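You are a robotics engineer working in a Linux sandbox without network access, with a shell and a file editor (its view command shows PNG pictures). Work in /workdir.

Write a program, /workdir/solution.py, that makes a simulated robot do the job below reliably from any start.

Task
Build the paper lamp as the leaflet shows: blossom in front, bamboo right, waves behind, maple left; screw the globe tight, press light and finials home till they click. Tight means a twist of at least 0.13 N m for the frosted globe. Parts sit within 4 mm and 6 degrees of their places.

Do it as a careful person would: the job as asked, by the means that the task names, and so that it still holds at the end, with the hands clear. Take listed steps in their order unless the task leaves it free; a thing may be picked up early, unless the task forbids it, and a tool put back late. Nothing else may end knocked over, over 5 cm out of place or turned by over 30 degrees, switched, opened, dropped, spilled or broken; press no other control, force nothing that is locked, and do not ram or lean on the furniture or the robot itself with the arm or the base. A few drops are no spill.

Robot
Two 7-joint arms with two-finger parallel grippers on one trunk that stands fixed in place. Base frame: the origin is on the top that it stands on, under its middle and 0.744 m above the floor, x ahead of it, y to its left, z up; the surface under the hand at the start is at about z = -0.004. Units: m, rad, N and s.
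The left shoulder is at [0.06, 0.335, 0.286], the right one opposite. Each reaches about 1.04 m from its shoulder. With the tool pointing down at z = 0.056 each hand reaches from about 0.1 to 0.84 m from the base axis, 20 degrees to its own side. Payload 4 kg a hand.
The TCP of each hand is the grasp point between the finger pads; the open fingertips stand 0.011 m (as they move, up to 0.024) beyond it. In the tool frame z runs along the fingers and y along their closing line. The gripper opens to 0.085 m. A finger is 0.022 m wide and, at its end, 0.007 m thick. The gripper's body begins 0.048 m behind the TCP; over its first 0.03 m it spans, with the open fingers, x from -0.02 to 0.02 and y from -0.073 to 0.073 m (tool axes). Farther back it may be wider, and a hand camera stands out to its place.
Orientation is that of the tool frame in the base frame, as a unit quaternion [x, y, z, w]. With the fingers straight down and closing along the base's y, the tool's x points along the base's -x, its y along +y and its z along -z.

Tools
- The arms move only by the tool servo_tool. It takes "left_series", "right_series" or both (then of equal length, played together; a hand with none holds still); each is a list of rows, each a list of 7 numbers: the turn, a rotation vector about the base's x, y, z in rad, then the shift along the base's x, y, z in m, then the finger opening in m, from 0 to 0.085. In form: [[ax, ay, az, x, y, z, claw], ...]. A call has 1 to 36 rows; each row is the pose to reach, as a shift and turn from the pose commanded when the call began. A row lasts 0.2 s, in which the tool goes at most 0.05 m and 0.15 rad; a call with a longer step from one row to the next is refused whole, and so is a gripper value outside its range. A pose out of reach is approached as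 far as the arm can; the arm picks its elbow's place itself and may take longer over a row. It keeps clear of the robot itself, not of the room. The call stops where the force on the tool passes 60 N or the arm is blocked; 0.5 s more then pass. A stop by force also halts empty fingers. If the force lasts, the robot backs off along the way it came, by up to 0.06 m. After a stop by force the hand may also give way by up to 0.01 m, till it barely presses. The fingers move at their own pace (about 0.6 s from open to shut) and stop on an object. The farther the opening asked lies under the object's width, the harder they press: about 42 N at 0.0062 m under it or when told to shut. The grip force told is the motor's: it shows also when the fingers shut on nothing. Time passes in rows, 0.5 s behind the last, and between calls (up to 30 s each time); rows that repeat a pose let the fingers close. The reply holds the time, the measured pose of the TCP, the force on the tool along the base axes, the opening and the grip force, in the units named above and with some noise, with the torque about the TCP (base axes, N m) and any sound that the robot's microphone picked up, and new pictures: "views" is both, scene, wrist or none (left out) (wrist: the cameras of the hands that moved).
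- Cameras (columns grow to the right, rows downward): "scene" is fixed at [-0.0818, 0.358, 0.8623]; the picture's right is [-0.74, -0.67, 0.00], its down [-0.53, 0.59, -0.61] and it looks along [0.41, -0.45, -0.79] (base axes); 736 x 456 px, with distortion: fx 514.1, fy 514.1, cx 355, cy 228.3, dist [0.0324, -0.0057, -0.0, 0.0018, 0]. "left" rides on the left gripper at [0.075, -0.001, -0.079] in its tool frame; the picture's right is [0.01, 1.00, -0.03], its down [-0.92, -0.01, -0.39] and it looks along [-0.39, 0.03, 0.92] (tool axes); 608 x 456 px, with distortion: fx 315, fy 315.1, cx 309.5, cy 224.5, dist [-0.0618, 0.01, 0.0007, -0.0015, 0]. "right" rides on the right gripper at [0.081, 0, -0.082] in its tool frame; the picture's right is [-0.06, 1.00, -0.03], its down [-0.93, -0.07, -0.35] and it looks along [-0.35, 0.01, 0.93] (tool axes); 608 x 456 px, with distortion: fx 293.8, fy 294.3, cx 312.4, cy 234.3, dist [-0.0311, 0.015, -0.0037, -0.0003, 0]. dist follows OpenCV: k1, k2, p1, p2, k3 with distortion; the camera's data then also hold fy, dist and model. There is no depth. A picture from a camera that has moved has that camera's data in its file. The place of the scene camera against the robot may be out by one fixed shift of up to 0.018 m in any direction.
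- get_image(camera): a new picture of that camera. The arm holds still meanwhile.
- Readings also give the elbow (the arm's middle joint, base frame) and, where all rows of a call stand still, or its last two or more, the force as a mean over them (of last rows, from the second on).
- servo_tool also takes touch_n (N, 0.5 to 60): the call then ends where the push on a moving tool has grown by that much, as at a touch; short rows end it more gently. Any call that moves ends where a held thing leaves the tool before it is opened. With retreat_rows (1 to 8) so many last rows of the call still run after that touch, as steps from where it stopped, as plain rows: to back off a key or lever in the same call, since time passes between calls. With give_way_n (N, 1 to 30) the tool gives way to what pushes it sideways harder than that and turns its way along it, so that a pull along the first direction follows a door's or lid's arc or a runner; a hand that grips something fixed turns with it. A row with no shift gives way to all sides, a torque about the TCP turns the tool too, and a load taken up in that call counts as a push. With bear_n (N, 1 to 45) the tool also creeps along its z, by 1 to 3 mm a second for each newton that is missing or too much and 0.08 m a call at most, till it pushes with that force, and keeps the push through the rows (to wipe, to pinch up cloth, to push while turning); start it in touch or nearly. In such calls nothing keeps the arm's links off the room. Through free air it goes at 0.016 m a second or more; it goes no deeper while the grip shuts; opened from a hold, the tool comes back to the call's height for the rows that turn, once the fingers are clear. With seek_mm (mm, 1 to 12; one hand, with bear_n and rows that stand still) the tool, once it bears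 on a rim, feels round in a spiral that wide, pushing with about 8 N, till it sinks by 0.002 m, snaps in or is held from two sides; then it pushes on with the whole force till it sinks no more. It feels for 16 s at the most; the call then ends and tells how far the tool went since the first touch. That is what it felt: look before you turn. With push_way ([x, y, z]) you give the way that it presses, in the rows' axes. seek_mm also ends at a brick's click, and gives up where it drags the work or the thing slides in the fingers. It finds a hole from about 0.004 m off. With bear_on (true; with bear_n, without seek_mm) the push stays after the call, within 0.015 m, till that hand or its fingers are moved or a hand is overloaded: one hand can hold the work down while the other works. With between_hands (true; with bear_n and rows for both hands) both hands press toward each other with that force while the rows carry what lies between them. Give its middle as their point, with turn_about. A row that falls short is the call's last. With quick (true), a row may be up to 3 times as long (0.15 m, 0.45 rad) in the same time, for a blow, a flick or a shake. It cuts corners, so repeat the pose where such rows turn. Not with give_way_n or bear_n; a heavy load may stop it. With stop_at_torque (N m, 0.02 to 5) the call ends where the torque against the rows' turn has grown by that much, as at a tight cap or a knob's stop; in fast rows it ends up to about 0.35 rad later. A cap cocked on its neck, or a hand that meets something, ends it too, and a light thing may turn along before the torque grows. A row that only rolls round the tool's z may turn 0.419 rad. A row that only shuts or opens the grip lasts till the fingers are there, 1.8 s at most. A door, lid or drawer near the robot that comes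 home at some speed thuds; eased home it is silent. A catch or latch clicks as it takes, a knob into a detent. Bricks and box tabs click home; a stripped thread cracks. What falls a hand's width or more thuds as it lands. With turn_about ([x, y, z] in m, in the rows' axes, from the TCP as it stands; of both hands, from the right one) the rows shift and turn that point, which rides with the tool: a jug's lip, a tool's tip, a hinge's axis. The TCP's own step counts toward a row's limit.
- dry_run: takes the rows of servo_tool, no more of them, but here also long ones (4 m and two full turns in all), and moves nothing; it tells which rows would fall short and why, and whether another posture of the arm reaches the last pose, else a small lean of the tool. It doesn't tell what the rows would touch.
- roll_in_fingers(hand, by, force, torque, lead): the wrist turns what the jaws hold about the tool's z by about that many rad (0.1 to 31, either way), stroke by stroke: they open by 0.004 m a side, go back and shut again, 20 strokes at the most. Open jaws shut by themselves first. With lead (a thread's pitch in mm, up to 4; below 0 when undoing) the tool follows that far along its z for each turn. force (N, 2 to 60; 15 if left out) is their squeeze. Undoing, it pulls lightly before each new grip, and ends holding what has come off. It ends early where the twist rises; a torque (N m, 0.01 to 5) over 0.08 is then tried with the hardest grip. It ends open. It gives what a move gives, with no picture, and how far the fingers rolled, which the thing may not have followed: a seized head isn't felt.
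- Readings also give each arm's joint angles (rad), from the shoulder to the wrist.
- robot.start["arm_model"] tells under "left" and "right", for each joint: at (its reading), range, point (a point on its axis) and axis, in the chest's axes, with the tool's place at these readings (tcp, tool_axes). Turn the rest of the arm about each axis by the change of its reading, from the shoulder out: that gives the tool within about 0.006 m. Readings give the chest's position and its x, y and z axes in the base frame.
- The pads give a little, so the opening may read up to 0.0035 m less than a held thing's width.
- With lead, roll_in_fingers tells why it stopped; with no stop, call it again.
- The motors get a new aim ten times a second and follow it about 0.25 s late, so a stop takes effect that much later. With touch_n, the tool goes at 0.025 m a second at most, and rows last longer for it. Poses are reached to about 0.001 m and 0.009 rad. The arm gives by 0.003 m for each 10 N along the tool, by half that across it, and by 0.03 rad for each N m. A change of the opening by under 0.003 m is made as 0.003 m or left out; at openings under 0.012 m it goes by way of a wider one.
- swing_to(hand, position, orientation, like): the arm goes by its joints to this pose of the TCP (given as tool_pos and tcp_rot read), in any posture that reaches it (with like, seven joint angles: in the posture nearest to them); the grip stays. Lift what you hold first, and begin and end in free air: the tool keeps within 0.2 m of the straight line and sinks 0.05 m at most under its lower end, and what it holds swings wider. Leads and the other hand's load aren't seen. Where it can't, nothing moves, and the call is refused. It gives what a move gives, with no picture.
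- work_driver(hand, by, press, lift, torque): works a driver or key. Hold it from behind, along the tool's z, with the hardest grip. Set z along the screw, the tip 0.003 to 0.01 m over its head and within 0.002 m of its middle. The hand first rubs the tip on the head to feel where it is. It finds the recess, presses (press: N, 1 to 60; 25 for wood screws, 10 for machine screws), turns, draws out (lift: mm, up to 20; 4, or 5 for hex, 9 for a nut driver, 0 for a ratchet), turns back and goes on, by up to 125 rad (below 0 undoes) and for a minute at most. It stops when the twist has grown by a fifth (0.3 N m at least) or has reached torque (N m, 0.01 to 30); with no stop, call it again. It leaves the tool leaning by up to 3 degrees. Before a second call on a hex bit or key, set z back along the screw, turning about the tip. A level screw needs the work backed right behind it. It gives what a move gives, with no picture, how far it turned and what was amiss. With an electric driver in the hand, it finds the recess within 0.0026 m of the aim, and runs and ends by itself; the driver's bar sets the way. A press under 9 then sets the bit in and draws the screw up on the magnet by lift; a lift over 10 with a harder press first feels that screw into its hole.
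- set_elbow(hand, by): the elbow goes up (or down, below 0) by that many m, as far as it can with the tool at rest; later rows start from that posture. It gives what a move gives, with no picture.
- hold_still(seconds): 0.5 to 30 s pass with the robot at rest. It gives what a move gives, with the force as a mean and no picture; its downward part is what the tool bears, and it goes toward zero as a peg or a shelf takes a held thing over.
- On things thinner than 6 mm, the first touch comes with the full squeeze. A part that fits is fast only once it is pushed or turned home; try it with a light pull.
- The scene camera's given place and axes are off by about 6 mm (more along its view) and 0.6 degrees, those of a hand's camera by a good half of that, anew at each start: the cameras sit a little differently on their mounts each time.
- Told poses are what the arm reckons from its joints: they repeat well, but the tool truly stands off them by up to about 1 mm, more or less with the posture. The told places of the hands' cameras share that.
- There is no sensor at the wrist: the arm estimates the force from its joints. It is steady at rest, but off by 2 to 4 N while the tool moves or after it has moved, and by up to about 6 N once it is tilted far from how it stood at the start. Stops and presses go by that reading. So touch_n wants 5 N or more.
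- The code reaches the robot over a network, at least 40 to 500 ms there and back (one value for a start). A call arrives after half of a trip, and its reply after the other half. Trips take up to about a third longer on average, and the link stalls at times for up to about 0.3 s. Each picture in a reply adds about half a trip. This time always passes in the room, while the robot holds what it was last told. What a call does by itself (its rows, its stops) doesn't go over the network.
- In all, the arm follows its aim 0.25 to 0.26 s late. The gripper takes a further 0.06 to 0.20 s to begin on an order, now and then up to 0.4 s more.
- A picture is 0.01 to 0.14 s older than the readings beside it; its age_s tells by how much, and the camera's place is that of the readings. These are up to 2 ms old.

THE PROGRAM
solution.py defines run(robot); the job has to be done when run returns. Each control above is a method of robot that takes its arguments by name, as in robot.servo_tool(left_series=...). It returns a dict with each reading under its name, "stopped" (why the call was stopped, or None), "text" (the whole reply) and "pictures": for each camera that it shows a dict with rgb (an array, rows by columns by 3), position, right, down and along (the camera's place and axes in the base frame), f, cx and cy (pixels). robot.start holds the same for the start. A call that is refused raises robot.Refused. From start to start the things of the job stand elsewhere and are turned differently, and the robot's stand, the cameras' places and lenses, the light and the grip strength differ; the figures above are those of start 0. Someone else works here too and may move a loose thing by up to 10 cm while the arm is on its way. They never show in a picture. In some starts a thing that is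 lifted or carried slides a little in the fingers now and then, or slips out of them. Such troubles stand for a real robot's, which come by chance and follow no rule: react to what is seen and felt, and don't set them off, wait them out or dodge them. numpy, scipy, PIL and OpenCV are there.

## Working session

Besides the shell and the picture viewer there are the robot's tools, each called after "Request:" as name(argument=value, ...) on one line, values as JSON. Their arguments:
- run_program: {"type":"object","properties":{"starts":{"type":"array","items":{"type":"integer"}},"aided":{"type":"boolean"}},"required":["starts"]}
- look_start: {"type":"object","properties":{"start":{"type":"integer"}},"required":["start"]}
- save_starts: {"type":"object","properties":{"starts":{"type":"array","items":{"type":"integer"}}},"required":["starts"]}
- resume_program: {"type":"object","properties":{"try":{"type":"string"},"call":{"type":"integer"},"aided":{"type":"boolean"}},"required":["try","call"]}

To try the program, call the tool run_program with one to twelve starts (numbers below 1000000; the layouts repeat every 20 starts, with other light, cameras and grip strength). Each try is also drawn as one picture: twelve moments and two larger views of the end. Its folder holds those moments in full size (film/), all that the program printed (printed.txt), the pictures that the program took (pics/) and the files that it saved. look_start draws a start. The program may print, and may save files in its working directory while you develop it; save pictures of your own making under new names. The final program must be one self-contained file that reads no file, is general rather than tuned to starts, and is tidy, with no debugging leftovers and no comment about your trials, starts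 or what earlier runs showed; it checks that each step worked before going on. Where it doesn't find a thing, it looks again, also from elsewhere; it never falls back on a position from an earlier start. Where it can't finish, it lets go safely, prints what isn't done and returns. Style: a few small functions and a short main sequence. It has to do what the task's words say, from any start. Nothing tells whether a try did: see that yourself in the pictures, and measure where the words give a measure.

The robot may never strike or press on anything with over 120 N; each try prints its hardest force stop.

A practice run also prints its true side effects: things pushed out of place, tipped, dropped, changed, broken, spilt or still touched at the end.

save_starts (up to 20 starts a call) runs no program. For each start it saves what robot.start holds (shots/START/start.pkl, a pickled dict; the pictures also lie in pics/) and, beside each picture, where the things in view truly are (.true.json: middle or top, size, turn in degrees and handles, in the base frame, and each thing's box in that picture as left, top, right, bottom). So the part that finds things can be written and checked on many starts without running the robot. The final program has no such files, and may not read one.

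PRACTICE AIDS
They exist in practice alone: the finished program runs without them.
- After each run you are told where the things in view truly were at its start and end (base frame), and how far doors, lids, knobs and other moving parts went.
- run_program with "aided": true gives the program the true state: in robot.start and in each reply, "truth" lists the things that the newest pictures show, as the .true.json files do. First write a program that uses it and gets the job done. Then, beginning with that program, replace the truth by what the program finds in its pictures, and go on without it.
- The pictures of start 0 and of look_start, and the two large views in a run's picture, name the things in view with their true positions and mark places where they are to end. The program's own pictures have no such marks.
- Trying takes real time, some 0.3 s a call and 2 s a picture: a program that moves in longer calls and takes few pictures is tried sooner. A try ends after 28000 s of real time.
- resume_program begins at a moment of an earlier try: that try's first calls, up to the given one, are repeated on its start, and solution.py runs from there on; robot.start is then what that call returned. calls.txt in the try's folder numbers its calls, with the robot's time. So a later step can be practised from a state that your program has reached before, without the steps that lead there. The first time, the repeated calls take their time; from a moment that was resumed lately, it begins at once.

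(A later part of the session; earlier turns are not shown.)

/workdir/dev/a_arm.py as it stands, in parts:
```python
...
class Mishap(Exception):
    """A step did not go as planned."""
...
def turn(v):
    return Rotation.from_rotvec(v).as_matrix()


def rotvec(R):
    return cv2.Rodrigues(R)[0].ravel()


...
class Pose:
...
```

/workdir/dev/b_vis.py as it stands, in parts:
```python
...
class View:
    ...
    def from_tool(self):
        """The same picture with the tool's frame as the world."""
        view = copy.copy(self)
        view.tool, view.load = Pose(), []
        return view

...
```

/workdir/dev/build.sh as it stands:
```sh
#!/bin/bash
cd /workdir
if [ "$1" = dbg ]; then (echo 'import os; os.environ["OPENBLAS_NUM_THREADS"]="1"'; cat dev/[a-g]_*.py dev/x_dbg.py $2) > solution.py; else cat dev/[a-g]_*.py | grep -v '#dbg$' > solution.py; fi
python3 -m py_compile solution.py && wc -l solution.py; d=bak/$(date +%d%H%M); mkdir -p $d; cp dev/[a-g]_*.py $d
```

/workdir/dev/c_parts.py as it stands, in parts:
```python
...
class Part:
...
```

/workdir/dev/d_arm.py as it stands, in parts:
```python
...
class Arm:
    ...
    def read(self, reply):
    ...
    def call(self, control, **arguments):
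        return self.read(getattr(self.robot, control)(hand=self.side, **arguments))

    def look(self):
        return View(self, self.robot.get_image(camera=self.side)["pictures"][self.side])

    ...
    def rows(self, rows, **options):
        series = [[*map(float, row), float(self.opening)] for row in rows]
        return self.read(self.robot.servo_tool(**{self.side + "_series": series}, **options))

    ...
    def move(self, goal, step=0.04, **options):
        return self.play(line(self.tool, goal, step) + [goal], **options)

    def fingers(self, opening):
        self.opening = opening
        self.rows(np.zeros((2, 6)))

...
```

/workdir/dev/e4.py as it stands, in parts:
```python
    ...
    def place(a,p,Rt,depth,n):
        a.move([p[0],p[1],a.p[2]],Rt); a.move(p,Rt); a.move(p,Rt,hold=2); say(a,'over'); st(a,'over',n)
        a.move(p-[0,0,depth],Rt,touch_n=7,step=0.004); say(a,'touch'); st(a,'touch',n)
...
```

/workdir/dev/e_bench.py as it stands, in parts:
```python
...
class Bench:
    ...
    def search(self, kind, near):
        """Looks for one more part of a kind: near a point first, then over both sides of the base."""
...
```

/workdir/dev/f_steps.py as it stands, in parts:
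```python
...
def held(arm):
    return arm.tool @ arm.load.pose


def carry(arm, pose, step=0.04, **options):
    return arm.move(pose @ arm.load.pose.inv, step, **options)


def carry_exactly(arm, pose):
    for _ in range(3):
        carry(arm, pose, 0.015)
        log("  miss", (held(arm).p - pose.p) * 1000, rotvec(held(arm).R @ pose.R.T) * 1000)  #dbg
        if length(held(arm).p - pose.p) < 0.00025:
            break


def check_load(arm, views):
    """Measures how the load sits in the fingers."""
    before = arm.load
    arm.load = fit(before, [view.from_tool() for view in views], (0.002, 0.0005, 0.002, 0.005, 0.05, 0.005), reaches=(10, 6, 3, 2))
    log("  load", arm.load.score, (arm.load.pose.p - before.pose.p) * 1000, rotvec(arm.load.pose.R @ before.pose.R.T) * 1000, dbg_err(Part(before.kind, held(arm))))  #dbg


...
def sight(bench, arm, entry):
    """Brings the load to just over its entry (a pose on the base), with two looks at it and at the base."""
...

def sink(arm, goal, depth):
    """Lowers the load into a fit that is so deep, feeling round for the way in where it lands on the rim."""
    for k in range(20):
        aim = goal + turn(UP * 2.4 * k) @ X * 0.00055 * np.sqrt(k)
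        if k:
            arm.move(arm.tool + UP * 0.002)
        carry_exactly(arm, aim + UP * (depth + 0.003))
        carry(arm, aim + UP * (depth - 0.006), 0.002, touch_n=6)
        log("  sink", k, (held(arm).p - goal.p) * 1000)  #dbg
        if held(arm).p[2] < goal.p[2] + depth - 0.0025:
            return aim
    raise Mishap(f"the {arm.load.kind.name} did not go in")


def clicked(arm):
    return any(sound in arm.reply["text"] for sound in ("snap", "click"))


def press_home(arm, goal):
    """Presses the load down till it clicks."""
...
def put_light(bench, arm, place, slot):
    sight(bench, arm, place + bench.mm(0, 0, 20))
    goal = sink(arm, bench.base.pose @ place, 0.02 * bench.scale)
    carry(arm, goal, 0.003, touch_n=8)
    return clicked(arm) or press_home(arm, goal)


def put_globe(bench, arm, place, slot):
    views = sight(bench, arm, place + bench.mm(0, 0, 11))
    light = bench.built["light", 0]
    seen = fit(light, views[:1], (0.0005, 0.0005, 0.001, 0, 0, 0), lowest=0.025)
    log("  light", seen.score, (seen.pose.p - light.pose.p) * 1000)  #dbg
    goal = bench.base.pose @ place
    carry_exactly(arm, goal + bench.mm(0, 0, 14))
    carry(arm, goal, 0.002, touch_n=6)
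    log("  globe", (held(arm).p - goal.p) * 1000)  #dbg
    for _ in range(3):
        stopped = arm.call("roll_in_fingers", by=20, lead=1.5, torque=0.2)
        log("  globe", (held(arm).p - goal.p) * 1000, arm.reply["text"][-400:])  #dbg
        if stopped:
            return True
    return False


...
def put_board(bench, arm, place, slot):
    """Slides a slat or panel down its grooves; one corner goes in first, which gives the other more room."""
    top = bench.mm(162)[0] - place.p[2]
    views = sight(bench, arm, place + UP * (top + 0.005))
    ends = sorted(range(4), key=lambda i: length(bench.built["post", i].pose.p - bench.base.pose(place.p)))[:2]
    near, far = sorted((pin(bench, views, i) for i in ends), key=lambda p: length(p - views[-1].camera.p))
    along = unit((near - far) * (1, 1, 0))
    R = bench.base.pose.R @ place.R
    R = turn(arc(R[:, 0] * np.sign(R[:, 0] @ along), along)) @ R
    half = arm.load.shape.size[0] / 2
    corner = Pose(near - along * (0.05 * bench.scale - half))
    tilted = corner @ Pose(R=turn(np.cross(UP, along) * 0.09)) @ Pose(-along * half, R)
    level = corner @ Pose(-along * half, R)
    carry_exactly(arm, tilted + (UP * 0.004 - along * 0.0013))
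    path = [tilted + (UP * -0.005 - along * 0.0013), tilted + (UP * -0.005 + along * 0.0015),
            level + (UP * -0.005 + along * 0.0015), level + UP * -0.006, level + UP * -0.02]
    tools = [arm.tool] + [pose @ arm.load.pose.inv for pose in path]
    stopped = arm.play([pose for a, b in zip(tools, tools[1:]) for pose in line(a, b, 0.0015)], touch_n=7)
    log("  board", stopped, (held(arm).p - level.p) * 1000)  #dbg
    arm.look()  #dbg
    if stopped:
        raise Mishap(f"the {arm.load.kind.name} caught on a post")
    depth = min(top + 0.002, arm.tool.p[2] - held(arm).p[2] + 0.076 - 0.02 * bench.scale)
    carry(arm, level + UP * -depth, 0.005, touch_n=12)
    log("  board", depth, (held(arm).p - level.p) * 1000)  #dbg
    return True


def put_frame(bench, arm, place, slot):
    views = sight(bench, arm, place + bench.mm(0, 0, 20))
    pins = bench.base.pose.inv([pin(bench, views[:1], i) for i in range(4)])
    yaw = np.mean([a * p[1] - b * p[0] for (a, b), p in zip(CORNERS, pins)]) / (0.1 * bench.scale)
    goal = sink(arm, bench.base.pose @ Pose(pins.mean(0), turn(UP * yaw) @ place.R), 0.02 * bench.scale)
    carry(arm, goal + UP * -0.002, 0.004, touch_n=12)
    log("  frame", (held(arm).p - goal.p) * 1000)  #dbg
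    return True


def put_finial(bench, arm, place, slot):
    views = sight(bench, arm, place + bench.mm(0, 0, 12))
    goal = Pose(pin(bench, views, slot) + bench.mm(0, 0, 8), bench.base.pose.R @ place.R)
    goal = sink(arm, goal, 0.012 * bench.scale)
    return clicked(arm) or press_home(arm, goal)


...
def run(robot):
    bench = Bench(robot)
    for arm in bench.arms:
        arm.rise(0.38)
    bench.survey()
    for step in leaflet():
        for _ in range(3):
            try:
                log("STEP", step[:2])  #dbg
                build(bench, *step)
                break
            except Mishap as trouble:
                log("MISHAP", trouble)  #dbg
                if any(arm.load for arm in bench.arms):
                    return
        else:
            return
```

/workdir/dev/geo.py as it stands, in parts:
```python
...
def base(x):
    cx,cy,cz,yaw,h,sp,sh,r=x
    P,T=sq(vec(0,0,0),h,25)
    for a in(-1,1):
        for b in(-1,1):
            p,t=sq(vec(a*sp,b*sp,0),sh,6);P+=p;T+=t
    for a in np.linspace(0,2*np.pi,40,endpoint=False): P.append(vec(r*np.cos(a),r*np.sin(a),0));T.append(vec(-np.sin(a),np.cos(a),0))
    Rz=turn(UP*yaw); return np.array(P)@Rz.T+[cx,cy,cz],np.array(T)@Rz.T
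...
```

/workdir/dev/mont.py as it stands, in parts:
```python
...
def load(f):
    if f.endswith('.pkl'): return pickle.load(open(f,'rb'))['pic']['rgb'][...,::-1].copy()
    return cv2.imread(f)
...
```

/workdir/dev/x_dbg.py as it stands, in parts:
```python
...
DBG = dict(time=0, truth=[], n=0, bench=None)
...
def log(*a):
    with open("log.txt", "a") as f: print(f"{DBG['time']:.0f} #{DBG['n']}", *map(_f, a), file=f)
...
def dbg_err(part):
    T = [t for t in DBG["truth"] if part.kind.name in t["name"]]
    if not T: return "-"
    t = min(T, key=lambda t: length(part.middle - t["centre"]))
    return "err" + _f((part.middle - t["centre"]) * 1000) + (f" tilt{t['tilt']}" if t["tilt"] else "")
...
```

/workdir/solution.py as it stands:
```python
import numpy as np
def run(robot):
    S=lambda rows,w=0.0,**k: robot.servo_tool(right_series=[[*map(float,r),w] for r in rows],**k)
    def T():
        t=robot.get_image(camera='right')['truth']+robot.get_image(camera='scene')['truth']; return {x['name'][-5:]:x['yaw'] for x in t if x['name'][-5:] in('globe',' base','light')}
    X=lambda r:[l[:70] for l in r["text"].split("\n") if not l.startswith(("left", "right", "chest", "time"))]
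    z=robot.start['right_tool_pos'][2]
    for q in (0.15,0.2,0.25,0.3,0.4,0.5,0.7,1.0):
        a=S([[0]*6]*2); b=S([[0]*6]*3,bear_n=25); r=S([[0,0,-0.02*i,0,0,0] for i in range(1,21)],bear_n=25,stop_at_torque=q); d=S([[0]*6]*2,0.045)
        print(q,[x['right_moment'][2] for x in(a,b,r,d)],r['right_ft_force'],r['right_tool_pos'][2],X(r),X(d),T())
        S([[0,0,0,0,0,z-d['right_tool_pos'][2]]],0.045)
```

```bash
cd /workdir
cd dev && python3 - <<'E'
import re
s=open('f_steps.py').read()
def rep(a,b,n=1):
    global s
    assert a in s,a
    s=s.replace(a,b) if n==0 else s.replace(a,b,n)
def fn(name,new):
    global s
    m=re.search(r'^def '+name+r'\(.*?(?=^def |\Z)',s,re.S|re.M); s=s[:m.start()]+(new.strip('\n')+'\n\n\n' if new else '')+s[m.end():]
fn('carry_exactly','')
fn('check_load','''
def check_load(arm, views):
    dbg_load(arm, views)  #dbg
''')
fn('sink','''
def sink(arm, goal, depth):
    """Lowers the load into a fit that is so deep, feeling round for the way in where it lands on the rim."""
    carry(arm, goal + UP * (depth + 0.004), 0.01)
    carry(arm, goal + UP * (depth - 0.007), 0.002, touch_n=6)
    for width in (4, 7, None):
        log("  sink", (held(arm).p - goal.p - UP * depth) * 1000)  #dbg
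        if held(arm).p[2] < goal.p[2] + depth - 0.0035:
            return
        if width:
            arm.rows(np.zeros((2, 6)), bear_n=10, seek_mm=width, push_way=[0, 0, -1])
    raise Mishap(f"the {arm.load.kind.name} did not go in")


def lower(arm, goal, force):
    """Straight down till the load is a little past the goal's height, or bears."""
    arm.move(arm.tool + UP * (goal.p[2] - held(arm).p[2] - 0.004), 0.004, touch_n=force)
    log("  lower", (held(arm).p - goal.p) * 1000)  #dbg
''')
rep('''    goal = sink(arm, bench.base.pose @ place, 0.02 * bench.scale)
    carry(arm, goal, 0.003, touch_n=8)
''','''    goal = bench.base.pose @ place
    sink(arm, goal, 0.02 * bench.scale)
    lower(arm, goal, 8)
''')
fn('put_globe','''
def put_globe(bench, arm, place, slot):
    sight(bench, arm, place + bench.mm(0, 0, 11))
    goal = bench.base.pose @ place
    sink(arm, goal, 0.0115 * bench.scale)
    stopped = arm.call("roll_in_fingers", by=24, lead=1.5, torque=0.2)
    log("  globe", (held(arm).p - goal.p) * 1000, dbg_twist(arm))  #dbg
    return stopped
''')
rep('''    goal = sink(arm, bench.base.pose @ place, 0.02 * bench.scale)
    carry(arm, goal + UP * -0.002, 0.004, touch_n=12)
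    log("  post", (held(arm).p - goal.p) * 1000)  #dbg
''','''    goal = bench.base.pose @ place
    sink(arm, goal, 0.02 * bench.scale)
    lower(arm, goal, 12)
''')
rep('carry_exactly(arm, tilted + (UP * 0.004 - along * 0.0013))','carry(arm, tilted + (UP * 0.004 - along * 0.0013), 0.01)')
rep('''    goal = sink(arm, bench.base.pose @ Pose(pins.mean(0), turn(UP * yaw) @ place.R), 0.02 * bench.scale)
    carry(arm, goal + UP * -0.002, 0.004, touch_n=12)
    log("  frame", (held(arm).p - goal.p) * 1000)  #dbg
''','''    goal = bench.base.pose @ Pose(pins.mean(0), turn(UP * yaw) @ place.R)
    sink(arm, goal, 0.02 * bench.scale)
    lower(arm, goal, 15)
''')
rep('''    goal = sink(arm, goal, 0.012 * bench.scale)
''','''    sink(arm, goal, 0.012 * bench.scale)
''')
rep('''                if any(arm.load for arm in bench.arms):
''','''                if any(arm.load for arm in bench.arms) or "slipped" in str(trouble):
                    dbg_end(bench)  #dbg
''')
open('f_steps.py','w').write(s.rstrip('\n')+'\n')
E
cat >> x_dbg.py <<'E'
def dbg_load(arm, views):
    b = arm.load; vs = [v.from_tool() for v in views]
    n = fit(b, vs, (0.0003, 0.0003, 0.0003, 0.001, 0.001, 0.001), reaches=(3, 2))
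    s = fit(b, vs, (0.002, 0.0005, 0.002, 0.005, 0.05, 0.005), reaches=(10, 6, 3, 2))
    log("  load", b.kind.name, n.score, s.score, (s.pose.p - b.pose.p) * 1000, rotvec(s.pose.R @ b.pose.R.T)[1], dbg_err(Part(b.kind, held(arm))), "w", float(arm.width))
def dbg_twist(arm):
    arm.fingers(0); arm.rows([[0, 0, -0.03 * i, 0, 0, 0] for i in range(1, 5)]); a = arm.reply[arm.side + "_moment"][2]
    arm.fingers(arm.width + 0.012); return a - arm.reply[arm.side + "_moment"][2]
def dbg_end(bench):
    for arm in bench.arms:
        if arm not in bench.parked:
            arm.look(); log("END", [(t["name"][-5:], t["centre"], t["tilt"]) for t in DBG["truth"] if t["tilt"] > 4])
E
cat > ed.py <<'E'
import re
class F:
    def __init__(s,f): s.f='/workdir/dev/'+f; s.t=open(s.f).read()
    def __enter__(s): return s
    def __exit__(s,e,*a):
        if not e: open(s.f,'w').write(s.t.rstrip('\n')+'\n')
    def rep(s,a,b,n=1):
        assert s.t.count(a)>=1 and (n==0 or s.t.count(a)==n),(s.t.count(a),a)
        s.t=s.t.replace(a,b)
    def fn(s,name,new):
        m=re.search(r'^( *)def '+name+r'\(.*\n(?:\1 +.*\n|\n)*',s.t+'\n',re.M); assert m,name
        tail=re.search(r'\n*\Z',m.group(0)).group(0)
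        s.t=s.t[:m.start()]+(new.strip('\n')+tail if new else '')+s.t[m.end():]
E
./build.sh dbg
```

```text
1274 solution.py
```

Request:
run_program(starts=[0,1,3,5,6,7,10,104], aided=true)

```text
start 0: the program ran to its end; ended at 579 s after 283 calls; force stops 0; side effects: none; picture: runs/017_start0/film.png
truly, at the start (base frame, m): lamp base middle [0.282, -0.053, 0.011], turned -92.0 degrees; grooved post middle [0.405, 0.183, 0.087], turned 103.0 degrees; grooved post middle [0.417, 0.131, 0.087], turned 103.0 degrees; grooved post middle [0.333, 0.167, 0.087], turned 103.0 degrees; grooved post middle [0.321, 0.102, 0.087], turned 121.0 degrees; lacquered slat middle [0.317, -0.378, 0.018], turned 101.0 degrees; blossom panel middle [0.438, -0.355, 0.052], turned -79.0 degrees; lacquered slat middle [0.294, -0.257, 0.018], turned 101.0 degrees; bamboo panel middle [0.414, -0.234, 0.052], turned 101.0 degrees; lacquered slat middle [0.358, -0.386, 0.018], turned 97.0 degrees; wave panel middle [0.521, -0.339, 0.052], turned -79.0 degrees; lacquered slat middle [0.347, -0.247, 0.018], turned -79.0 degrees; maple panel middle [0.497, -0.218, 0.052], turned 101.0 degrees; top frame middle [0.346, 0.271, 0.025], turned 103.0 degrees; battery light middle [0.264, 0.221, 0.03], turned 90.0 degrees; frosted globe middle [0.253, 0.272, 0.028], turned 166.0 degrees
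truly, at the end (base frame, m): lamp base middle [0.282, -0.053, 0.011], turned -92.0 degrees; grooved post middle [0.231, -0.101, 0.091], turned -2.0 degrees; grooved post middle [0.235, -0.002, 0.091], turned -2.0 degrees; grooved post middle [0.33, -0.105, 0.091], turned -2.0 degrees; grooved post middle [0.334, -0.006, 0.091], turned -2.0 degrees; lacquered slat middle [0.233, -0.051, 0.042], turned 88.0 degrees; blossom panel middle [0.438, -0.355, 0.052], turned -79.0 degrees; lacquered slat middle [0.332, -0.055, 0.042], turned -92.0 degrees; bamboo panel middle [0.414, -0.234, 0.052], turned 101.0 degrees; lacquered slat middle [0.281, -0.103, 0.042], turned -2.0 degrees; wave panel middle [0.521, -0.339, 0.052], turned -79.0 degrees; lacquered slat middle [0.35, -0.261, 0.023], turned -79.0 degrees; maple panel middle [0.497, -0.218, 0.052], turned 101.0 degrees; top frame middle [0.347, 0.271, 0.025], turned 103.0 degrees; battery light middle [0.282, -0.054, 0.034], turned 0.0 degrees; frosted globe middle [0.282, -0.054, 0.079], turned 131.0 degrees

start 1: the program ran to its end; ended at 421 s after 175 calls; force stops 0; side effects: andon globe is still touched; picture: runs/017_start1/film.png
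truly, at the start (base frame, m): lamp base middle [0.283, 0.028, 0.007], turned -93.0 degrees; grooved post middle [0.425, 0.226, 0.08], turned 97.0 degrees; grooved post middle [0.431, 0.174, 0.08], turned 97.0 degrees; grooved post middle [0.354, 0.217, 0.08], turned 97.0 degrees; grooved post middle [0.361, 0.165, 0.08], turned 97.0 degrees; lacquered slat middle [0.343, -0.287, 0.014], turned 112.0 degrees; blossom panel middle [0.453, -0.243, 0.047], turned -68.0 degrees; lacquered slat middle [0.299, -0.178, 0.014], turned 112.0 degrees; bamboo panel middle [0.41, -0.134, 0.047], turned -68.0 degrees; lacquered slat middle [0.406, -0.263, 0.014], turned 108.0 degrees; wave panel middle [0.528, -0.213, 0.047], turned -68.0 degrees; lacquered slat middle [0.348, -0.158, 0.014], turned 112.0 degrees; maple panel middle [0.484, -0.104, 0.047], turned -68.0 degrees; top frame middle [0.376, 0.315, 0.021], turned 96.0 degrees; battery light middle [0.269, 0.342, 0.026], turned -47.0 degrees; frosted globe middle [0.273, 0.2, 0.015], turned -69.0 degrees
truly, at the end (base frame, m): lamp base middle [0.279, 0.03, 0.007], turned -94.0 degrees; grooved post middle [0.354, 0.217, 0.08], turned 97.0 degrees; grooved post middle [0.361, 0.165, 0.08], turned 97.0 degrees; lacquered slat middle [0.343, -0.287, 0.014], turned 112.0 degrees; blossom panel middle [0.453, -0.243, 0.047], turned -68.0 degrees; lacquered slat middle [0.299, -0.178, 0.014], turned 112.0 degrees; bamboo panel middle [0.41, -0.134, 0.047], turned -68.0 degrees; lacquered slat middle [0.406, -0.263, 0.014], turned 108.0 degrees; lacquered slat middle [0.348, -0.158, 0.014], turned 112.0 degrees; top frame middle [0.376, 0.315, 0.021], turned 96.0 degrees; battery light middle [0.28, 0.03, 0.03],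 turned 169.0 degrees; frosted globe middle [0.28, 0.031, 0.076], turned -46.0 degrees; brass finial middle [0.246, 0.286, 0.009], turned -6.0 degrees; brass finial middle [0.327, 0.183, 0.009], turned -18.0 degrees; brass finial middle [0.175, 0.122, 0.004], turned 127.0 degrees; lamp post board middle [0.321, 0.256, 0.004], turned -83.0 degrees

start 3: the program ran to its end; ended at 791 s after 358 calls; force stops 0; side effects: none; picture: runs/017_start3/film.png
truly, at the start (base frame, m): lamp base middle [0.331, -0.07, 0.016], turned -89.0 degrees; grooved post middle [0.512, 0.11, 0.097], turned 87.0 degrees; grooved post middle [0.509, 0.052, 0.097], turned 87.0 degrees; grooved post middle [0.432, 0.114, 0.097], turned 87.0 degrees; grooved post middle [0.43, 0.056, 0.097], turned 87.0 degrees; lacquered slat middle [0.243, -0.379, 0.023], turned 89.0 degrees; blossom panel middle [0.392, -0.379, 0.059], turned -93.0 degrees; lacquered slat middle [0.267, -0.242, 0.023], turned 87.0 degrees; bamboo panel middle [0.399, -0.248, 0.059], turned -93.0 degrees; lacquered slat middle [0.307, -0.389, 0.023], turned 87.0 degrees; wave panel middle [0.482, -0.384, 0.059], turned -93.0 degrees; lacquered slat middle [0.312, -0.246, 0.023], turned 89.0 degrees; maple panel middle [0.488, -0.253, 0.059], turned -93.0 degrees; top frame middle [0.478, 0.223, 0.03], turned 87.0 degrees; battery light middle [0.369, 0.245, 0.025], turned -60.0 degrees; frosted globe middle [0.353, 0.14, 0.024], turned 77.0 degrees
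truly, at the end (base frame, m): lamp base middle [0.331, -0.07, 0.016], turned -89.0 degrees; grooved post middle [0.279, -0.124, 0.101], turned 1.0 degrees; grooved post middle [0.277, -0.018, 0.101], turned 2.0 degrees; grooved post middle [0.385, -0.122, 0.101], turned 1.0 degrees; grooved post middle [0.383, -0.016, 0.101], turned 1.0 degrees; lacquered slat middle [0.245, -0.379, 0.023], turned 89.0 degrees; blossom panel middle [0.394, -0.379, 0.059], turned -93.0 degrees; lacquered slat middle [0.268, -0.242, 0.023], turned 87.0 degrees; bamboo panel middle [0.4, -0.248, 0.059], turned -93.0 degrees; lacquered slat middle [0.332, -0.123, 0.048], turned 1.0 degrees; wave panel middle [0.483, -0.384, 0.059], turned -93.0 degrees; lacquered slat middle [0.278, -0.071, 0.048], turned 91.0 degrees; maple panel middle [0.49, -0.253, 0.059], turned -93.0 degrees; top frame middle [0.477, 0.224, 0.03], turned 87.0 degrees; battery light middle [0.331, -0.07, 0.041], turned 21.0 degrees; frosted globe middle [0.331, -0.07, 0.089], turned 64.0 degrees

start 5: the program crashed; ended at 196 s after 101 calls; force stops 0; side effects: andon globe is still touched; picture: runs/017_start5/film.png
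truly, at the start (base frame, m): lamp base middle [0.344, -0.097, 0.01], turned -88.0 degrees; grooved post middle [0.44, 0.127, 0.087], turned 100.0 degrees; grooved post middle [0.421, 0.071, 0.087], turned 85.0 degrees; grooved post middle [0.367, 0.114, 0.087], turned 100.0 degrees; grooved post middle [0.376, 0.06, 0.087], turned -169.0 degrees; lacquered slat middle [0.335, -0.405, 0.017], turned 105.0 degrees; blossom panel middle [0.455, -0.372, 0.052], turned -75.0 degrees; lacquered slat middle [0.302, -0.286, 0.017], turned 105.0 degrees; bamboo panel middle [0.535, -0.35, 0.052], turned 105.0 degrees; lacquered slat middle [0.369, -0.397, 0.017], turned 98.0 degrees; wave panel middle [0.421, -0.253, 0.052], turned 105.0 degrees; lacquered slat middle [0.333, -0.271, 0.017], turned 100.0 degrees; maple panel middle [0.503, -0.231, 0.052], turned 105.0 degrees; top frame middle [0.385, 0.218, 0.024], turned -170.0 degrees; battery light middle [0.279, 0.218, 0.03], turned -43.0 degrees; frosted globe middle [0.319, 0.077, 0.018], turned 44.0 degrees
truly, at the end (base frame, m): lamp base middle [0.344, -0.097, 0.01], turned -88.0 degrees; grooved post middle [0.421, 0.071, 0.087], turned 85.0 degrees; grooved post middle [0.367, 0.114, 0.087], turned 100.0 degrees; grooved post middle [0.376, 0.06, 0.087], turned -169.0 degrees; lacquered slat middle [0.335, -0.405, 0.017], turned 105.0 degrees; blossom panel middle [0.455, -0.372, 0.052], turned -75.0 degrees; lacquered slat middle [0.302, -0.286, 0.017], turned 105.0 degrees; bamboo panel middle [0.535, -0.35, 0.052], turned 105.0 degrees; lacquered slat middle [0.369, -0.397, 0.017], turned 98.0 degrees; wave panel middle [0.421, -0.253, 0.052], turned 105.0 degrees; lacquered slat middle [0.333,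 -0.271, 0.017], turned 100.0 degrees; maple panel middle [0.503, -0.231, 0.052], turned 105.0 degrees; top frame middle [0.385, 0.218, 0.024], turned -170.0 degrees; battery light middle [0.344, -0.097, 0.034], turned 109.0 degrees; frosted globe middle [0.164, 0.023, 0.299], turned -33.0 degrees; brass finial middle [0.264, 0.167, 0.012], turned 63.0 degrees
Traceback (most recent call last):
  File "solution.py", line 1211, in run
    build(bench, *step)
    ~~~~~^^^^^^^^^^^^^^
  File "solution.py", line 1195, in build
    arm, spin = fetch(bench, parts, bench.base.pose @ place + UP * (0.07 if name == "slat" else 0.004))
                ~~~~~^^^^^^^^^^^^^^^^^^^^^^^^^^^^^^^^^^^^^^^^^^^^^^^^^^^^^^^^^^^^^^^^^^^^^^^^^^^^^^^^^^
  File "solution.py", line 1040, in fetch
    set_down(bench, way.arm, part, way.end)
    ~~~~~~~~^^^^^^^^^^^^^^^^^^^^^^^^^^^^^^^
  File "solution.py", line 1022, in set_down
    bench.travel(arm, pose @ arm.load.pose.inv + UP * 0.02)
    ~~~~~~~~~~~~^^^^^^^^^^^^^^^^^^^^^^^^^^^^^^^^^^^^^^^^^^^
  File "solution.py", line 734, in travel
    arm.travel(goal, self.clear_height(arm), opening)
    ~~~~~~~~~~^^^^^^^^^^^^^^^^^^^^^^^^^^^^^^^^^^^^^^^
  File "solution.py", line 663, in travel
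    self.swing(over)
    ~~~~~~~~~~^^^^^^
  File "solution.py", line 677, in swing
    return self.call("swing_to", position=end.p.tolist(), orientation=quaternion.tolist(), like=q.tolist())
           ~~~~~~~~~^^^^^^^^^^^^^^^^^^^^^^^^^^^^^^^^^^^^^^^^^^^^^^^^^^^^^^^^^^^^^^^^^^^^^^^^^^^^^^^^^^^^^^^
  File "solution.py", line 581, in call
    return self.read(getattr(self.robot, control)(hand=self.side, **arguments))
                     ~~~~~~~~~~~~~~~~~~~~~~~~~~~~^^^^^^^^^^^^^^^^^^^^^^^^^^^^^
Refused: it found no way there; nothing moved

start 6: the program ran to its end; ended at 450 s after 205 calls; force stops 0; side effects: andon globe is still touched; picture: runs/017_start6/film.png
truly, at the start (base frame, m): lamp base middle [0.286, 0.011, 0.01], turned -94.0 degrees; grooved post middle [0.493, 0.187, 0.087], turned 87.0 degrees; grooved post middle [0.49, 0.133, 0.087], turned 87.0 degrees; grooved post middle [0.418, 0.19, 0.087], turned 87.0 degrees; grooved post middle [0.416, 0.136, 0.087], turned 87.0 degrees; lacquered slat middle [0.251, -0.298, 0.017], turned 97.0 degrees; blossom panel middle [0.387, -0.277, 0.051], turned -86.0 degrees; lacquered slat middle [0.255, -0.163, 0.017], turned 94.0 degrees; bamboo panel middle [0.379, -0.154, 0.051], turned -86.0 degrees; lacquered slat middle [0.318, -0.282, 0.017], turned -86.0 degrees; wave panel middle [0.47, -0.272, 0.051], turned 94.0 degrees; lacquered slat middle [0.309, -0.159, 0.017], turned 94.0 degrees; maple panel middle [0.463, -0.149, 0.051], turned -86.0 degrees; top frame middle [0.458, 0.28, 0.024], turned -92.0 degrees; battery light middle [0.338, 0.325, 0.019], turned 58.0 degrees; frosted globe middle [0.33, 0.242, 0.018], turned -21.0 degrees
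truly, at the end (base frame, m): lamp base middle [0.286, 0.012, 0.01], turned -94.0 degrees; grooved post middle [0.493, 0.187, 0.087], turned 87.0 degrees; grooved post middle [0.49, 0.133, 0.087], turned 87.0 degrees; grooved post middle [0.416, 0.136, 0.087], turned 87.0 degrees; lacquered slat middle [0.251, -0.298, 0.017], turned 97.0 degrees; blossom panel middle [0.387, -0.277, 0.051], turned -86.0 degrees; lacquered slat middle [0.255, -0.163, 0.017], turned 94.0 degrees; bamboo panel middle [0.379, -0.154, 0.051], turned -86.0 degrees; lacquered slat middle [0.318, -0.282, 0.017], turned -86.0 degrees; wave panel middle [0.47, -0.272, 0.051], turned 94.0 degrees; lacquered slat middle [0.309, -0.159, 0.017], turned 94.0 degrees; maple panel middle [0.463, -0.149, 0.051], turned -86.0 degrees; top frame middle [0.458, 0.28, 0.024], turned -92.0 degrees; battery light middle [0.286, 0.011, 0.034], turned 30.0 degrees; frosted globe middle [0.286, 0.011, 0.082], turned -122.0 degrees; brass finial middle [0.328, 0.17, 0.012], turned -70.0 degrees

start 7: the program ran to its end; ended at 531 s after 241 calls; force stops 0; side effects: the hand isn't clear of andon post0; picture: runs/017_start7/film.png
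truly, at the start (base frame, m): lamp base middle [0.237, -0.143, 0.009], turned -76.0 degrees; grooved post middle [0.374, 0.107, 0.081], turned 108.0 degrees; grooved post middle [0.392, 0.058, 0.081], turned 110.0 degrees; grooved post middle [0.308, 0.083, 0.081], turned 110.0 degrees; grooved post middle [0.326, 0.035, 0.081], turned 110.0 degrees; lacquered slat middle [0.341, -0.39, 0.016], turned 115.0 degrees; blossom panel middle [0.441, -0.359, 0.048], turned -66.0 degrees; lacquered slat middle [0.298, -0.276, 0.016], turned 127.0 degrees; bamboo panel middle [0.393, -0.254, 0.048], turned -66.0 degrees; lacquered slat middle [0.381, -0.386, 0.016], turned -66.0 degrees; wave panel middle [0.513, -0.326, 0.048], turned -66.0 degrees; lacquered slat middle [0.336, -0.262, 0.016], turned 116.0 degrees; maple panel middle [0.466, -0.221, 0.048], turned -66.0 degrees; top frame middle [0.308, 0.182, 0.022], turned 110.0 degrees; battery light middle [0.197, 0.176, 0.018], turned 14.0 degrees; frosted globe middle [0.233, 0.131, 0.025], turned 162.0 degrees
truly, at the end (base frame, m): lamp base middle [0.236, -0.142, 0.009], turned -77.0 degrees; grooved post middle [0.374, 0.106, 0.081], turned 108.0 degrees; grooved post middle [0.391, 0.058, 0.081], turned 110.0 degrees; grooved post middle [0.292, -0.177, 0.085], turned 14.0 degrees; grooved post middle [0.325, 0.034, 0.081], turned 110.0 degrees; lacquered slat middle [0.341, -0.39, 0.016], turned 115.0 degrees; blossom panel middle [0.441, -0.359, 0.048], turned -66.0 degrees; lacquered slat middle [0.298, -0.276, 0.016], turned 127.0 degrees; bamboo panel middle [0.393, -0.254, 0.048], turned -66.0 degrees; lacquered slat middle [0.381, -0.386, 0.016], turned -66.0 degrees; wave panel middle [0.513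, -0.326, 0.048], turned -66.0 degrees; lacquered slat middle [0.336, -0.262, 0.016], turned 116.0 degrees; maple panel middle [0.466, -0.221, 0.048], turned -66.0 degrees; top frame middle [0.308, 0.182, 0.022], turned 110.0 degrees; battery light middle [0.236, -0.142, 0.031], turned 49.0 degrees; frosted globe middle [0.236, -0.142, 0.073], turned 138.0 degrees

start 10: the program crashed; ended at 1082 s after 512 calls; force stops 0; side effects: none; picture: runs/017_start10/film.png
truly, at the start (base frame, m): lamp base middle [0.295, -0.068, 0.015], turned -73.0 degrees; grooved post middle [0.412, 0.155, 0.098], turned 105.0 degrees; grooved post middle [0.428, 0.097, 0.098], turned 105.0 degrees; grooved post middle [0.334, 0.134, 0.098], turned 105.0 degrees; grooved post middle [0.349, 0.076, 0.098], turned 105.0 degrees; lacquered slat middle [0.325, -0.386, 0.023], turned 107.0 degrees; blossom panel middle [0.454, -0.347, 0.06], turned -73.0 degrees; lacquered slat middle [0.286, -0.258, 0.023], turned 107.0 degrees; bamboo panel middle [0.414, -0.219, 0.06], turned 107.0 degrees; lacquered slat middle [0.381, -0.369, 0.023], turned -73.0 degrees; wave panel middle [0.542, -0.32, 0.06], turned -73.0 degrees; lacquered slat middle [0.343, -0.241, 0.023], turned 107.0 degrees; maple panel middle [0.503, -0.192, 0.06], turned -73.0 degrees; top frame middle [0.344, 0.248, 0.03], turned 105.0 degrees; battery light middle [0.216, 0.244, 0.025], turned 137.0 degrees; frosted globe middle [0.26, 0.171, 0.034], turned -77.0 degrees
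truly, at the end (base frame, m): lamp base middle [0.295, -0.068, 0.015], turned -73.0 degrees; grooved post middle [0.26, -0.136, 0.103], turned 17.0 degrees; grooved post middle [0.227, -0.033, 0.103], turned 17.0 degrees; grooved post middle [0.363, -0.103, 0.103], turned 17.0 degrees; grooved post middle [0.331, 0.0, 0.103], turned 107.0 degrees; lacquered slat middle [0.244, -0.085, 0.049], turned -73.0 degrees; blossom panel middle [0.243, -0.084, 0.121], turned 107.0 degrees; lacquered slat middle [0.311, -0.12, 0.049], turned 17.0 degrees; bamboo panel middle [0.311, -0.12, 0.121], turned 17.0 degrees; lacquered slat middle [0.347, -0.052, 0.049], turned -73.0 degrees; wave panel middle [0.347, -0.052, 0.121], turned -73.0 degrees; lacquered slat middle [0.278, -0.017, 0.049], turned 18.0 degrees; maple panel middle [0.278, -0.016, 0.121], turned -163.0 degrees; top frame middle [0.295, -0.068, 0.201], turned 107.0 degrees; brass finial middle [0.226, 0.126, 0.017], turned 137.0 degrees; brass finial middle [0.44, -0.187, 0.017], turned 137.0 degrees
Traceback (most recent call last):
  File "solution.py", line 1211, in run
    build(bench, *step)
    ~~~~~^^^^^^^^^^^^^^
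  File "solution.py", line 1195, in build
    arm, spin = fetch(bench, parts, bench.base.pose @ place + UP * (0.07 if name == "slat" else 0.004))
                ~~~~~^^^^^^^^^^^^^^^^^^^^^^^^^^^^^^^^^^^^^^^^^^^^^^^^^^^^^^^^^^^^^^^^^^^^^^^^^^^^^^^^^^
  File "solution.py", line 1037, in fetch
    take(bench, part, way)
    ~~~~^^^^^^^^^^^^^^^^^^
  File "solution.py", line 986, in take
    bench.travel(arm, next(pose for pose in high if pose is high[-1] or arm.posture(pose) is not None), OPEN)
    ~~~~~~~~~~~~^^^^^^^^^^^^^^^^^^^^^^^^^^^^^^^^^^^^^^^^^^^^^^^^^^^^^^^^^^^^^^^^^^^^^^^^^^^^^^^^^^^^^^^^^^^^^
  File "solution.py", line 732, in travel
    self.park(other)
    ~~~~~~~~~^^^^^^^
  File "solution.py", line 726, in park
    arm.travel(Pose((0.28, 0.56 * arm.sign, 0.38), down(1.5 * arm.sign)), 0.34)
    ~~~~~~~~~~^^^^^^^^^^^^^^^^^^^^^^^^^^^^^^^^^^^^^^^^^^^^^^^^^^^^^^^^^^^^^^^^^
  File "solution.py", line 663, in travel
    self.swing(over)
    ~~~~~~~~~~^^^^^^
  File "solution.py", line 677, in swing
    return self.call("swing_to", position=end.p.tolist(), orientation=quaternion.tolist(), like=q.tolist())
           ~~~~~~~~~^^^^^^^^^^^^^^^^^^^^^^^^^^^^^^^^^^^^^^^^^^^^^^^^^^^^^^^^^^^^^^^^^^^^^^^^^^^^^^^^^^^^^^^
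  File "solution.py", line 581, in call
    return self.read(getattr(self.robot, control)(hand=self.side, **arguments))
                     ~~~~~~~~~~~~~~~~~~~~~~~~~~~~^^^^^^^^^^^^^^^^^^^^^^^^^^^^^
Refused: it found no way there; nothing moved

start 104: the program crashed; ended at 502 s after 251 calls; force stops 0; side effects: andon skirt2 is still touched; picture: runs/017_start104/film.png
truly, at the start (base frame, m): lamp base middle [0.227, -0.058, 0.012], turned 4.0 degrees; grooved post middle [0.411, 0.139, 0.092], turned 95.0 degrees; grooved post middle [0.415, 0.082, 0.092], turned 95.0 degrees; grooved post middle [0.333, 0.132, 0.092], turned 95.0 degrees; grooved post middle [0.338, 0.075, 0.092], turned 95.0 degrees; lacquered slat middle [0.208, -0.35, 0.019], turned 94.0 degrees; blossom panel middle [0.337, -0.34, 0.055], turned -86.0 degrees; lacquered slat middle [0.198, -0.222, 0.019], turned 94.0 degrees; bamboo panel middle [0.329, -0.212, 0.055], turned 94.0 degrees; lacquered slat middle [0.243, -0.338, 0.019], turned 93.0 degrees; wave panel middle [0.425, -0.333, 0.055], turned -86.0 degrees; lacquered slat middle [0.255, -0.217, 0.019], turned 94.0 degrees; maple panel middle [0.416, -0.205, 0.055], turned -86.0 degrees; top frame middle [0.361, 0.239, 0.026], turned 95.0 degrees; battery light middle [0.261, 0.246, 0.032], turned -72.0 degrees; frosted globe middle [0.257, 0.098, 0.02], turned -134.0 degrees
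truly, at the end (base frame, m): lamp base middle [0.226, -0.058, 0.012], turned 4.0 degrees; grooved post middle [0.178, -0.114, 0.096], turned 3.0 degrees; grooved post middle [0.171, -0.01, 0.096], turned 3.0 degrees; grooved post middle [0.281, -0.107, 0.096], turned 4.0 degrees; lacquered slat middle [0.208, -0.35, 0.019], turned 94.0 degrees; blossom panel middle [0.337, -0.34, 0.055], turned -86.0 degrees; lacquered slat middle [0.174, -0.061, 0.044], turned 93.0 degrees; bamboo panel middle [0.329, -0.212, 0.055], turned 94.0 degrees; lacquered slat middle [0.243, -0.338, 0.284], turned 92.0 degrees; wave panel middle [0.425, -0.333, 0.055], turned -86.0 degrees; lacquered slat middle [0.255, -0.217, 0.019], turned 94.0 degrees; maple panel middle [0.416, -0.205, 0.055], turned -86.0 degrees; top frame middle [0.361, 0.239, 0.026], turned 95.0 degrees; battery light middle [0.226, -0.059, 0.036], turned -42.0 degrees; frosted globe middle [0.226, -0.059, 0.083], turned 42.0 degrees; brass finial middle [0.177, 0.246, 0.014], turned 10.0 degrees
Traceback (most recent call last):
  File "solution.py", line 1211, in run
    build(bench, *step)
    ~~~~~^^^^^^^^^^^^^^
  File "solution.py", line 1196, in build
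    put(bench, arm, place @ spin, slot)
    ~~~^^^^^^^^^^^^^^^^^^^^^^^^^^^^^^^^
  File "solution.py", line 1130, in put_board
    views = sight(bench, arm, place + UP * (top + 0.005))
  File "solution.py", line 1049, in sight
    bench.travel(arm, at_least(back if arm.posture(back) is not None else tool + UP * 0.08, bench.clear_height(arm)))
    ~~~~~~~~~~~~^^^^^^^^^^^^^^^^^^^^^^^^^^^^^^^^^^^^^^^^^^^^^^^^^^^^^^^^^^^^^^^^^^^^^^^^^^^^^^^^^^^^^^^^^^^^^^^^^^^^^
  File "solution.py", line 734, in travel
    arm.travel(goal, self.clear_height(arm), opening)
    ~~~~~~~~~~^^^^^^^^^^^^^^^^^^^^^^^^^^^^^^^^^^^^^^^
  File "solution.py", line 663, in travel
    self.swing(over)
    ~~~~~~~~~~^^^^^^
  File "solution.py", line 677, in swing
    return self.call("swing_to", position=end.p.tolist(), orientation=quaternion.tolist(), like=q.tolist())
           ~~~~~~~~~^^^^^^^^^^^^^^^^^^^^^^^^^^^^^^^^^^^^^^^^^^^^^^^^^^^^^^^^^^^^^^^^^^^^^^^^^^^^^^^^^^^^^^^
  File "solution.py", line 581, in call
    return self.read(getattr(self.robot, control)(hand=self.side, **arguments))
                     ~~~~~~~~~~~~~~~~~~~~~~~~~~~~^^^^^^^^^^^^^^^^^^^^^^^^^^^^^
Refused: it found no way there; nothing moved
```

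```bash
cd /workdir && cat > dev/lg <<'E'
#!/bin/bash
# lg run/start [regex]  : compact log
f=/workdir/runs/${1/\//_start}/log.txt
grep -E "${2:-.}" $f | sed -e 's/stopped in row [0-9]* ([a-z]* hand): the force on the tool changed.*/TOUCH/; s/stopped in row [0-9]* ([a-z]* hand): /STOP /; s/the [a-z]* tool went since the first touch/went/; s/; the commanded pose.*//; s/\([ -[]\)0\./\1./g' | cut -c1-190
E
chmod +x dev/lg; dev/lg 017/10 | grep -v -E 'notice|others|refit|  base|swing' | sed -n '1,400p' | awk '!/ load /'
```

```text
29 #5 base right .860 [.295 -.069 -.001] 1.083 .906
80 #13 base left .871 [.295 -.068 -.001] 1.082 .950
93 #16 STEP ('light', 0)
93 #16 PLAN light [.215 .244 .023] 37.763 right [-1.0 .0 -.0] .000 -> [.374 .034 .024]
144 #20    > r [.403 .006 .030] F [.1 .1 1.4] TOUCH
150 #20 PLAN light [.396 .012 .017] 18.182 right [.7 .0 -.7] .000 -> [.448 -.066 .005]
188 #24    > r [.439 -.062 .048] F [.0 -.9 -.7] TOUCH
193 #24 PLAN light [.448 -.065 .030] 2.165 right [.0 .0 -1.0] .000 -> [.295 -.068 .013]
218 #29   sink [.2 .5 -6.7]
220 #29    > r [.295 -.069 .069] F [1.1 .3 -1.7] TOUCH
220 #29   lower [.4 -.2 7.0]
222 #29    > r [.295 -.069 .062] F [-3.2 -4.1 25.1] heard: snap
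222 #29   press 25 [.381 -.088 .330]
227 #30 BUILT light .552 [.6 .0 -1.2] err[.067 -.582 -.626] cpu 16.179
227 #30 STEP ('globe', 0)
227 #30 PLAN globe [.259 .172 .032] 2.404 right [.0 .0 -1.0] .000 -> [.295 -.069 .063]
270 #35   sink [.1 .2 -6.1]
335 #35    > r [.296 -.069 .102] F [-.500 .600 .000] fingers rolled: 16.232|strokes: 6
340 #35   globe [1.4 .8 1.5] -.010
344 #36 BUILT globe .371 [-2.4 1.2 -.5] err[-.1 -.8 -1.6] cpu 17.041
344 #36 STEP ('post', 0)
344 #36 PLAN post [.334 .134 .097] 1.553 left [.0 .0 -1.0] .000 -> [.363 -.104 .013]
397 #41   sink [.4 .3 -7.0]
399 #41   lower [.446 .131 .585]
403 #42 BUILT post .400 [.3 .1 1.3] err[-.109 .508 -.193] cpu 18.440
403 #42 STEP ('post', 1)
403 #42 PLAN post [.349 .077 .097] 1.725 left [.0 .0 -1.0] .000 -> [.331 -.000 .014]
428 #47    > l [.330 -.000 .184] F [-1.3 .6 -1.1] TOUCH
428 #47   sink [.213 -.093 .570]
434 #47    > l [.333 -.002 .162] F [-.3 .3 -1.6] went: [.0019, -.0015, -.0215]|STOP it sank and bears again, or is held from two sides
434 #47   sink [2.8 -.0 -2.8]
435 #47   lower [2.5 -.1 .8]
440 #48 BUILT post .390 [.2 -.4 .9] err[-.9 .2 .0] cpu 19.336
440 #48 STEP ('post', 2)
440 #48 PLAN post [.412 .155 .097] 1.751 left [.0 .0 -1.0] .000 -> [.259 -.136 .014]
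467 #53   sink [.2 -.3 -6.9]
469 #53   lower [.0 -.2 -2.0]
474 #54 BUILT post .309 [.5 -.4 .9] err[-.427 .331 -.217] cpu 2.306
474 #54 STEP ('post', 3)
474 #54 PLAN post [.428 .097 .097] 1.906 left [.0 .0 -1.0] .000 -> [.227 -.032 .014]
501 #59    > l [.228 -.032 .181] F [-.9 -.8 -1.5] TOUCH
501 #59   sink [.3 .1 -1.8]
519 #59    > l [.230 -.030 .159] F [-.3 -2.1 5.1] went: [.0016, .0023, .0]
519 #59   sink [2.7 .4 -23.3]
520 #59   lower [2.3 .3 -1.7]
525 #60 BUILT post .286 [1.9 -.2 -.7] err[.261 .393 -.283] cpu 2.960
525 #60 STEP ('slat', 'blossom')
525 #60 PLAN slat [.324 -.387 .021] 1.523 right [.0 .0 -1.0] .000 -> [.244 -.084 .101]
562 #65   pin 2 .250 [1.2 .6 -.0]
562 #65   pin 3 .112 [-.049 .090 .003]
570 #65   board None [-.1 .5 -2.5]
574 #66   board .101 [-.4 -.2 -10.6]
579 #67 BUILT slat .286 [4.8 1.5 .1] err[-.2 -.7 -.3] cpu 21.812
579 #67 STEP ('slat', 'bamboo')
579 #67 PLAN slat [.285 -.258 .021] 2.749 left [.0 .0 -1.0] .000 -> [.311 -.120 .101]
616 #72   pin 0 .446 [.446 .055 .006]
616 #72   pin 2 .287 [.023 -.336 .006]
624 #72   board None [.3 .4 -2.3]
629 #73   board .102 [-.0 .2 -101.7]
633 #74 BUILT slat .358 [.3 -1.0 -.2] err[.107 .359 -.370] cpu 22.758
633 #74 STEP ('slat', 'waves')
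633 #74 PLAN slat [.381 -.370 .021] 4.860 right [.0 .0 -1.0] .000 -> [.347 -.052 .101]
669 #79   pin 1 0 [.000 .000 .000]
669 #79   pin 0 .267 [-.412 .210 -.073]
677 #79   board None [-.1 .3 -2.2]
682 #80   board .101 [.2 -.3 -10.8]
686 #81 BUILT slat .326 [.289 .091 -.144] err[.338 .512 -.474] cpu 23.544
686 #81 STEP ('slat', 'maple')
686 #81 PLAN slat [.342 -.241 .021] 5.081 right [.0 .0 -1.0] .000 -> [.278 -.017 .101]
720 #86   pin 3 .228 [-.510 -.449 .007]
720 #86   pin 1 .092 [.037 .038 .001]
728 #86   board None [.3 -.8 -2.1]
732 #87   board .101 [.4 .4 -10.4]
737 #88 BUILT slat .409 [.145 -.461 -.210] err[-.225 .671 -.134] cpu 24.330
737 #88 STEP ('panel', 'blossom')
737 #88 PLAN panel [.454 -.347 .059] 1.843 right [.0 .0 -1.0] .000 -> [.243 -.084 .070]
762 #93   pin 3 0 [.000 .000 .000]
762 #93   pin 2 .227 [-.502 .377 -.019]
770 #93   board None [-1.4 -.3 -2.2]
775 #94   board .110 [.5 -.3 -11.0]
779 #95 BUILT panel .781 [.082 -.358 -.369] err[.094 .138 .183] cpu 25.028
779 #95 STEP ('panel', 'bamboo')
779 #95 PLAN panel [.413 -.220 .059] 1.870 right [.0 .0 -1.0] .000 -> [.311 -.120 .070]
805 #100   pin 2 .302 [.046 -.493 -.004]
805 #100   pin 0 0 [.000 .000 .000]
814 #100   board None [.2 .6 -19.9]
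818 #101   board .110 [.7 .3 -109.8]
823 #102 BUILT panel .819 [-.9 .3 -.2] err[.523 -.691 .176] cpu 25.781
823 #102 STEP ('panel', 'waves')
823 #102 PLAN panel [.543 -.321 .059] 2.204 right [.0 .0 -1.0] .000 -> [.346 -.053 .070]
857 #107   pin 1 0 [.000 .000 .000]
857 #107   pin 0 .330 [.552 -.686 .019]
866 #107   board None [.0 .3 -19.8]
871 #108   board .110 [-.0 .9 -11.2]
875 #109 BUILT panel .798 [.7 -1.2 -.5] err[-.5 1.5 .2] cpu 26.479
875 #109 STEP ('panel', 'maple')
875 #109 PLAN panel [.503 -.192 .059] 2.202 right [.0 .0 -1.0] .000 -> [.279 -.017 .071]
909 #114   pin 3 .254 [.382 -.530 -.004]
909 #114   pin 1 0 [.000 .000 .000]
917 #114   board None [.3 -.6 -19.7]
922 #115   board .110 [.8 .5 -11.1]
926 #116 BUILT panel .723 [-.4 -1.1 -.5] err[.485 .659 .080] cpu 27.165
926 #116 STEP ('frame', 0)
926 #116 PLAN frame [.344 .249 .029] 1.822 left [.0 .0 -1.0] .000 -> [.295 -.068 .179]
955 #121   pin 0 .468 [-3.1 -1.6 -.1]
955 #121   pin 1 .379 [-4.3 -1.9 -.1]
955 #121   pin 2 .139 [.547 .694 -.009]
955 #121   pin 3 .301 [-1.5 -2.2 -.0]
959 #121   sink [-.1 -.6 -8.3]
961 #121    > l [.295 -.069 .233] F [-1.2 .1 -3.7] TOUCH
961 #121   lower [.4 -.3 1.6]
964 #122 BUILT frame .358 [-2.3 2.5 -6.5] err[1.8 1.5 -4.9] cpu 29.506
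964 #122 STEP ('finial', 0)
964 #122 PLAN finial [.251 .078 .017] 9.061 left [.0 .0 -1.0] .000 -> [.368 -.105 .184]
990 #127   pin 0 .056 [.560 .668 -.016]
995 #127   sink [-.6 -.4 -12.9]
997 #127   press 25 [1.4 -.7 -21.6]
998 #127   press 35 [3.8 -1.8 -22.6]
1000 #127   press 45 [4.1 -2.2 -23.1]
1002 #127    > l [.410 -.121 .161] F [-1.6 .4 -3.6] heard: thud
1006 #128 BUILT finial .052 [.073 .219 -.155] - cpu 31.232
1006 #128 STEP ('finial', 1)
1006 #128 PLAN finial [.180 .166 .017] 15.507 right [.0 .0 -1.0] 2.200 -> [.226 .126 .005]
1072 #132    > r [.226 .126 .038] F [-.3 -.2 1.4] TOUCH
1077 #132 PLAN finial [.226 .126 .018] 9.755 left [-.1 .0 -1.0] 2.200 -> [.226 .126 .005]
```

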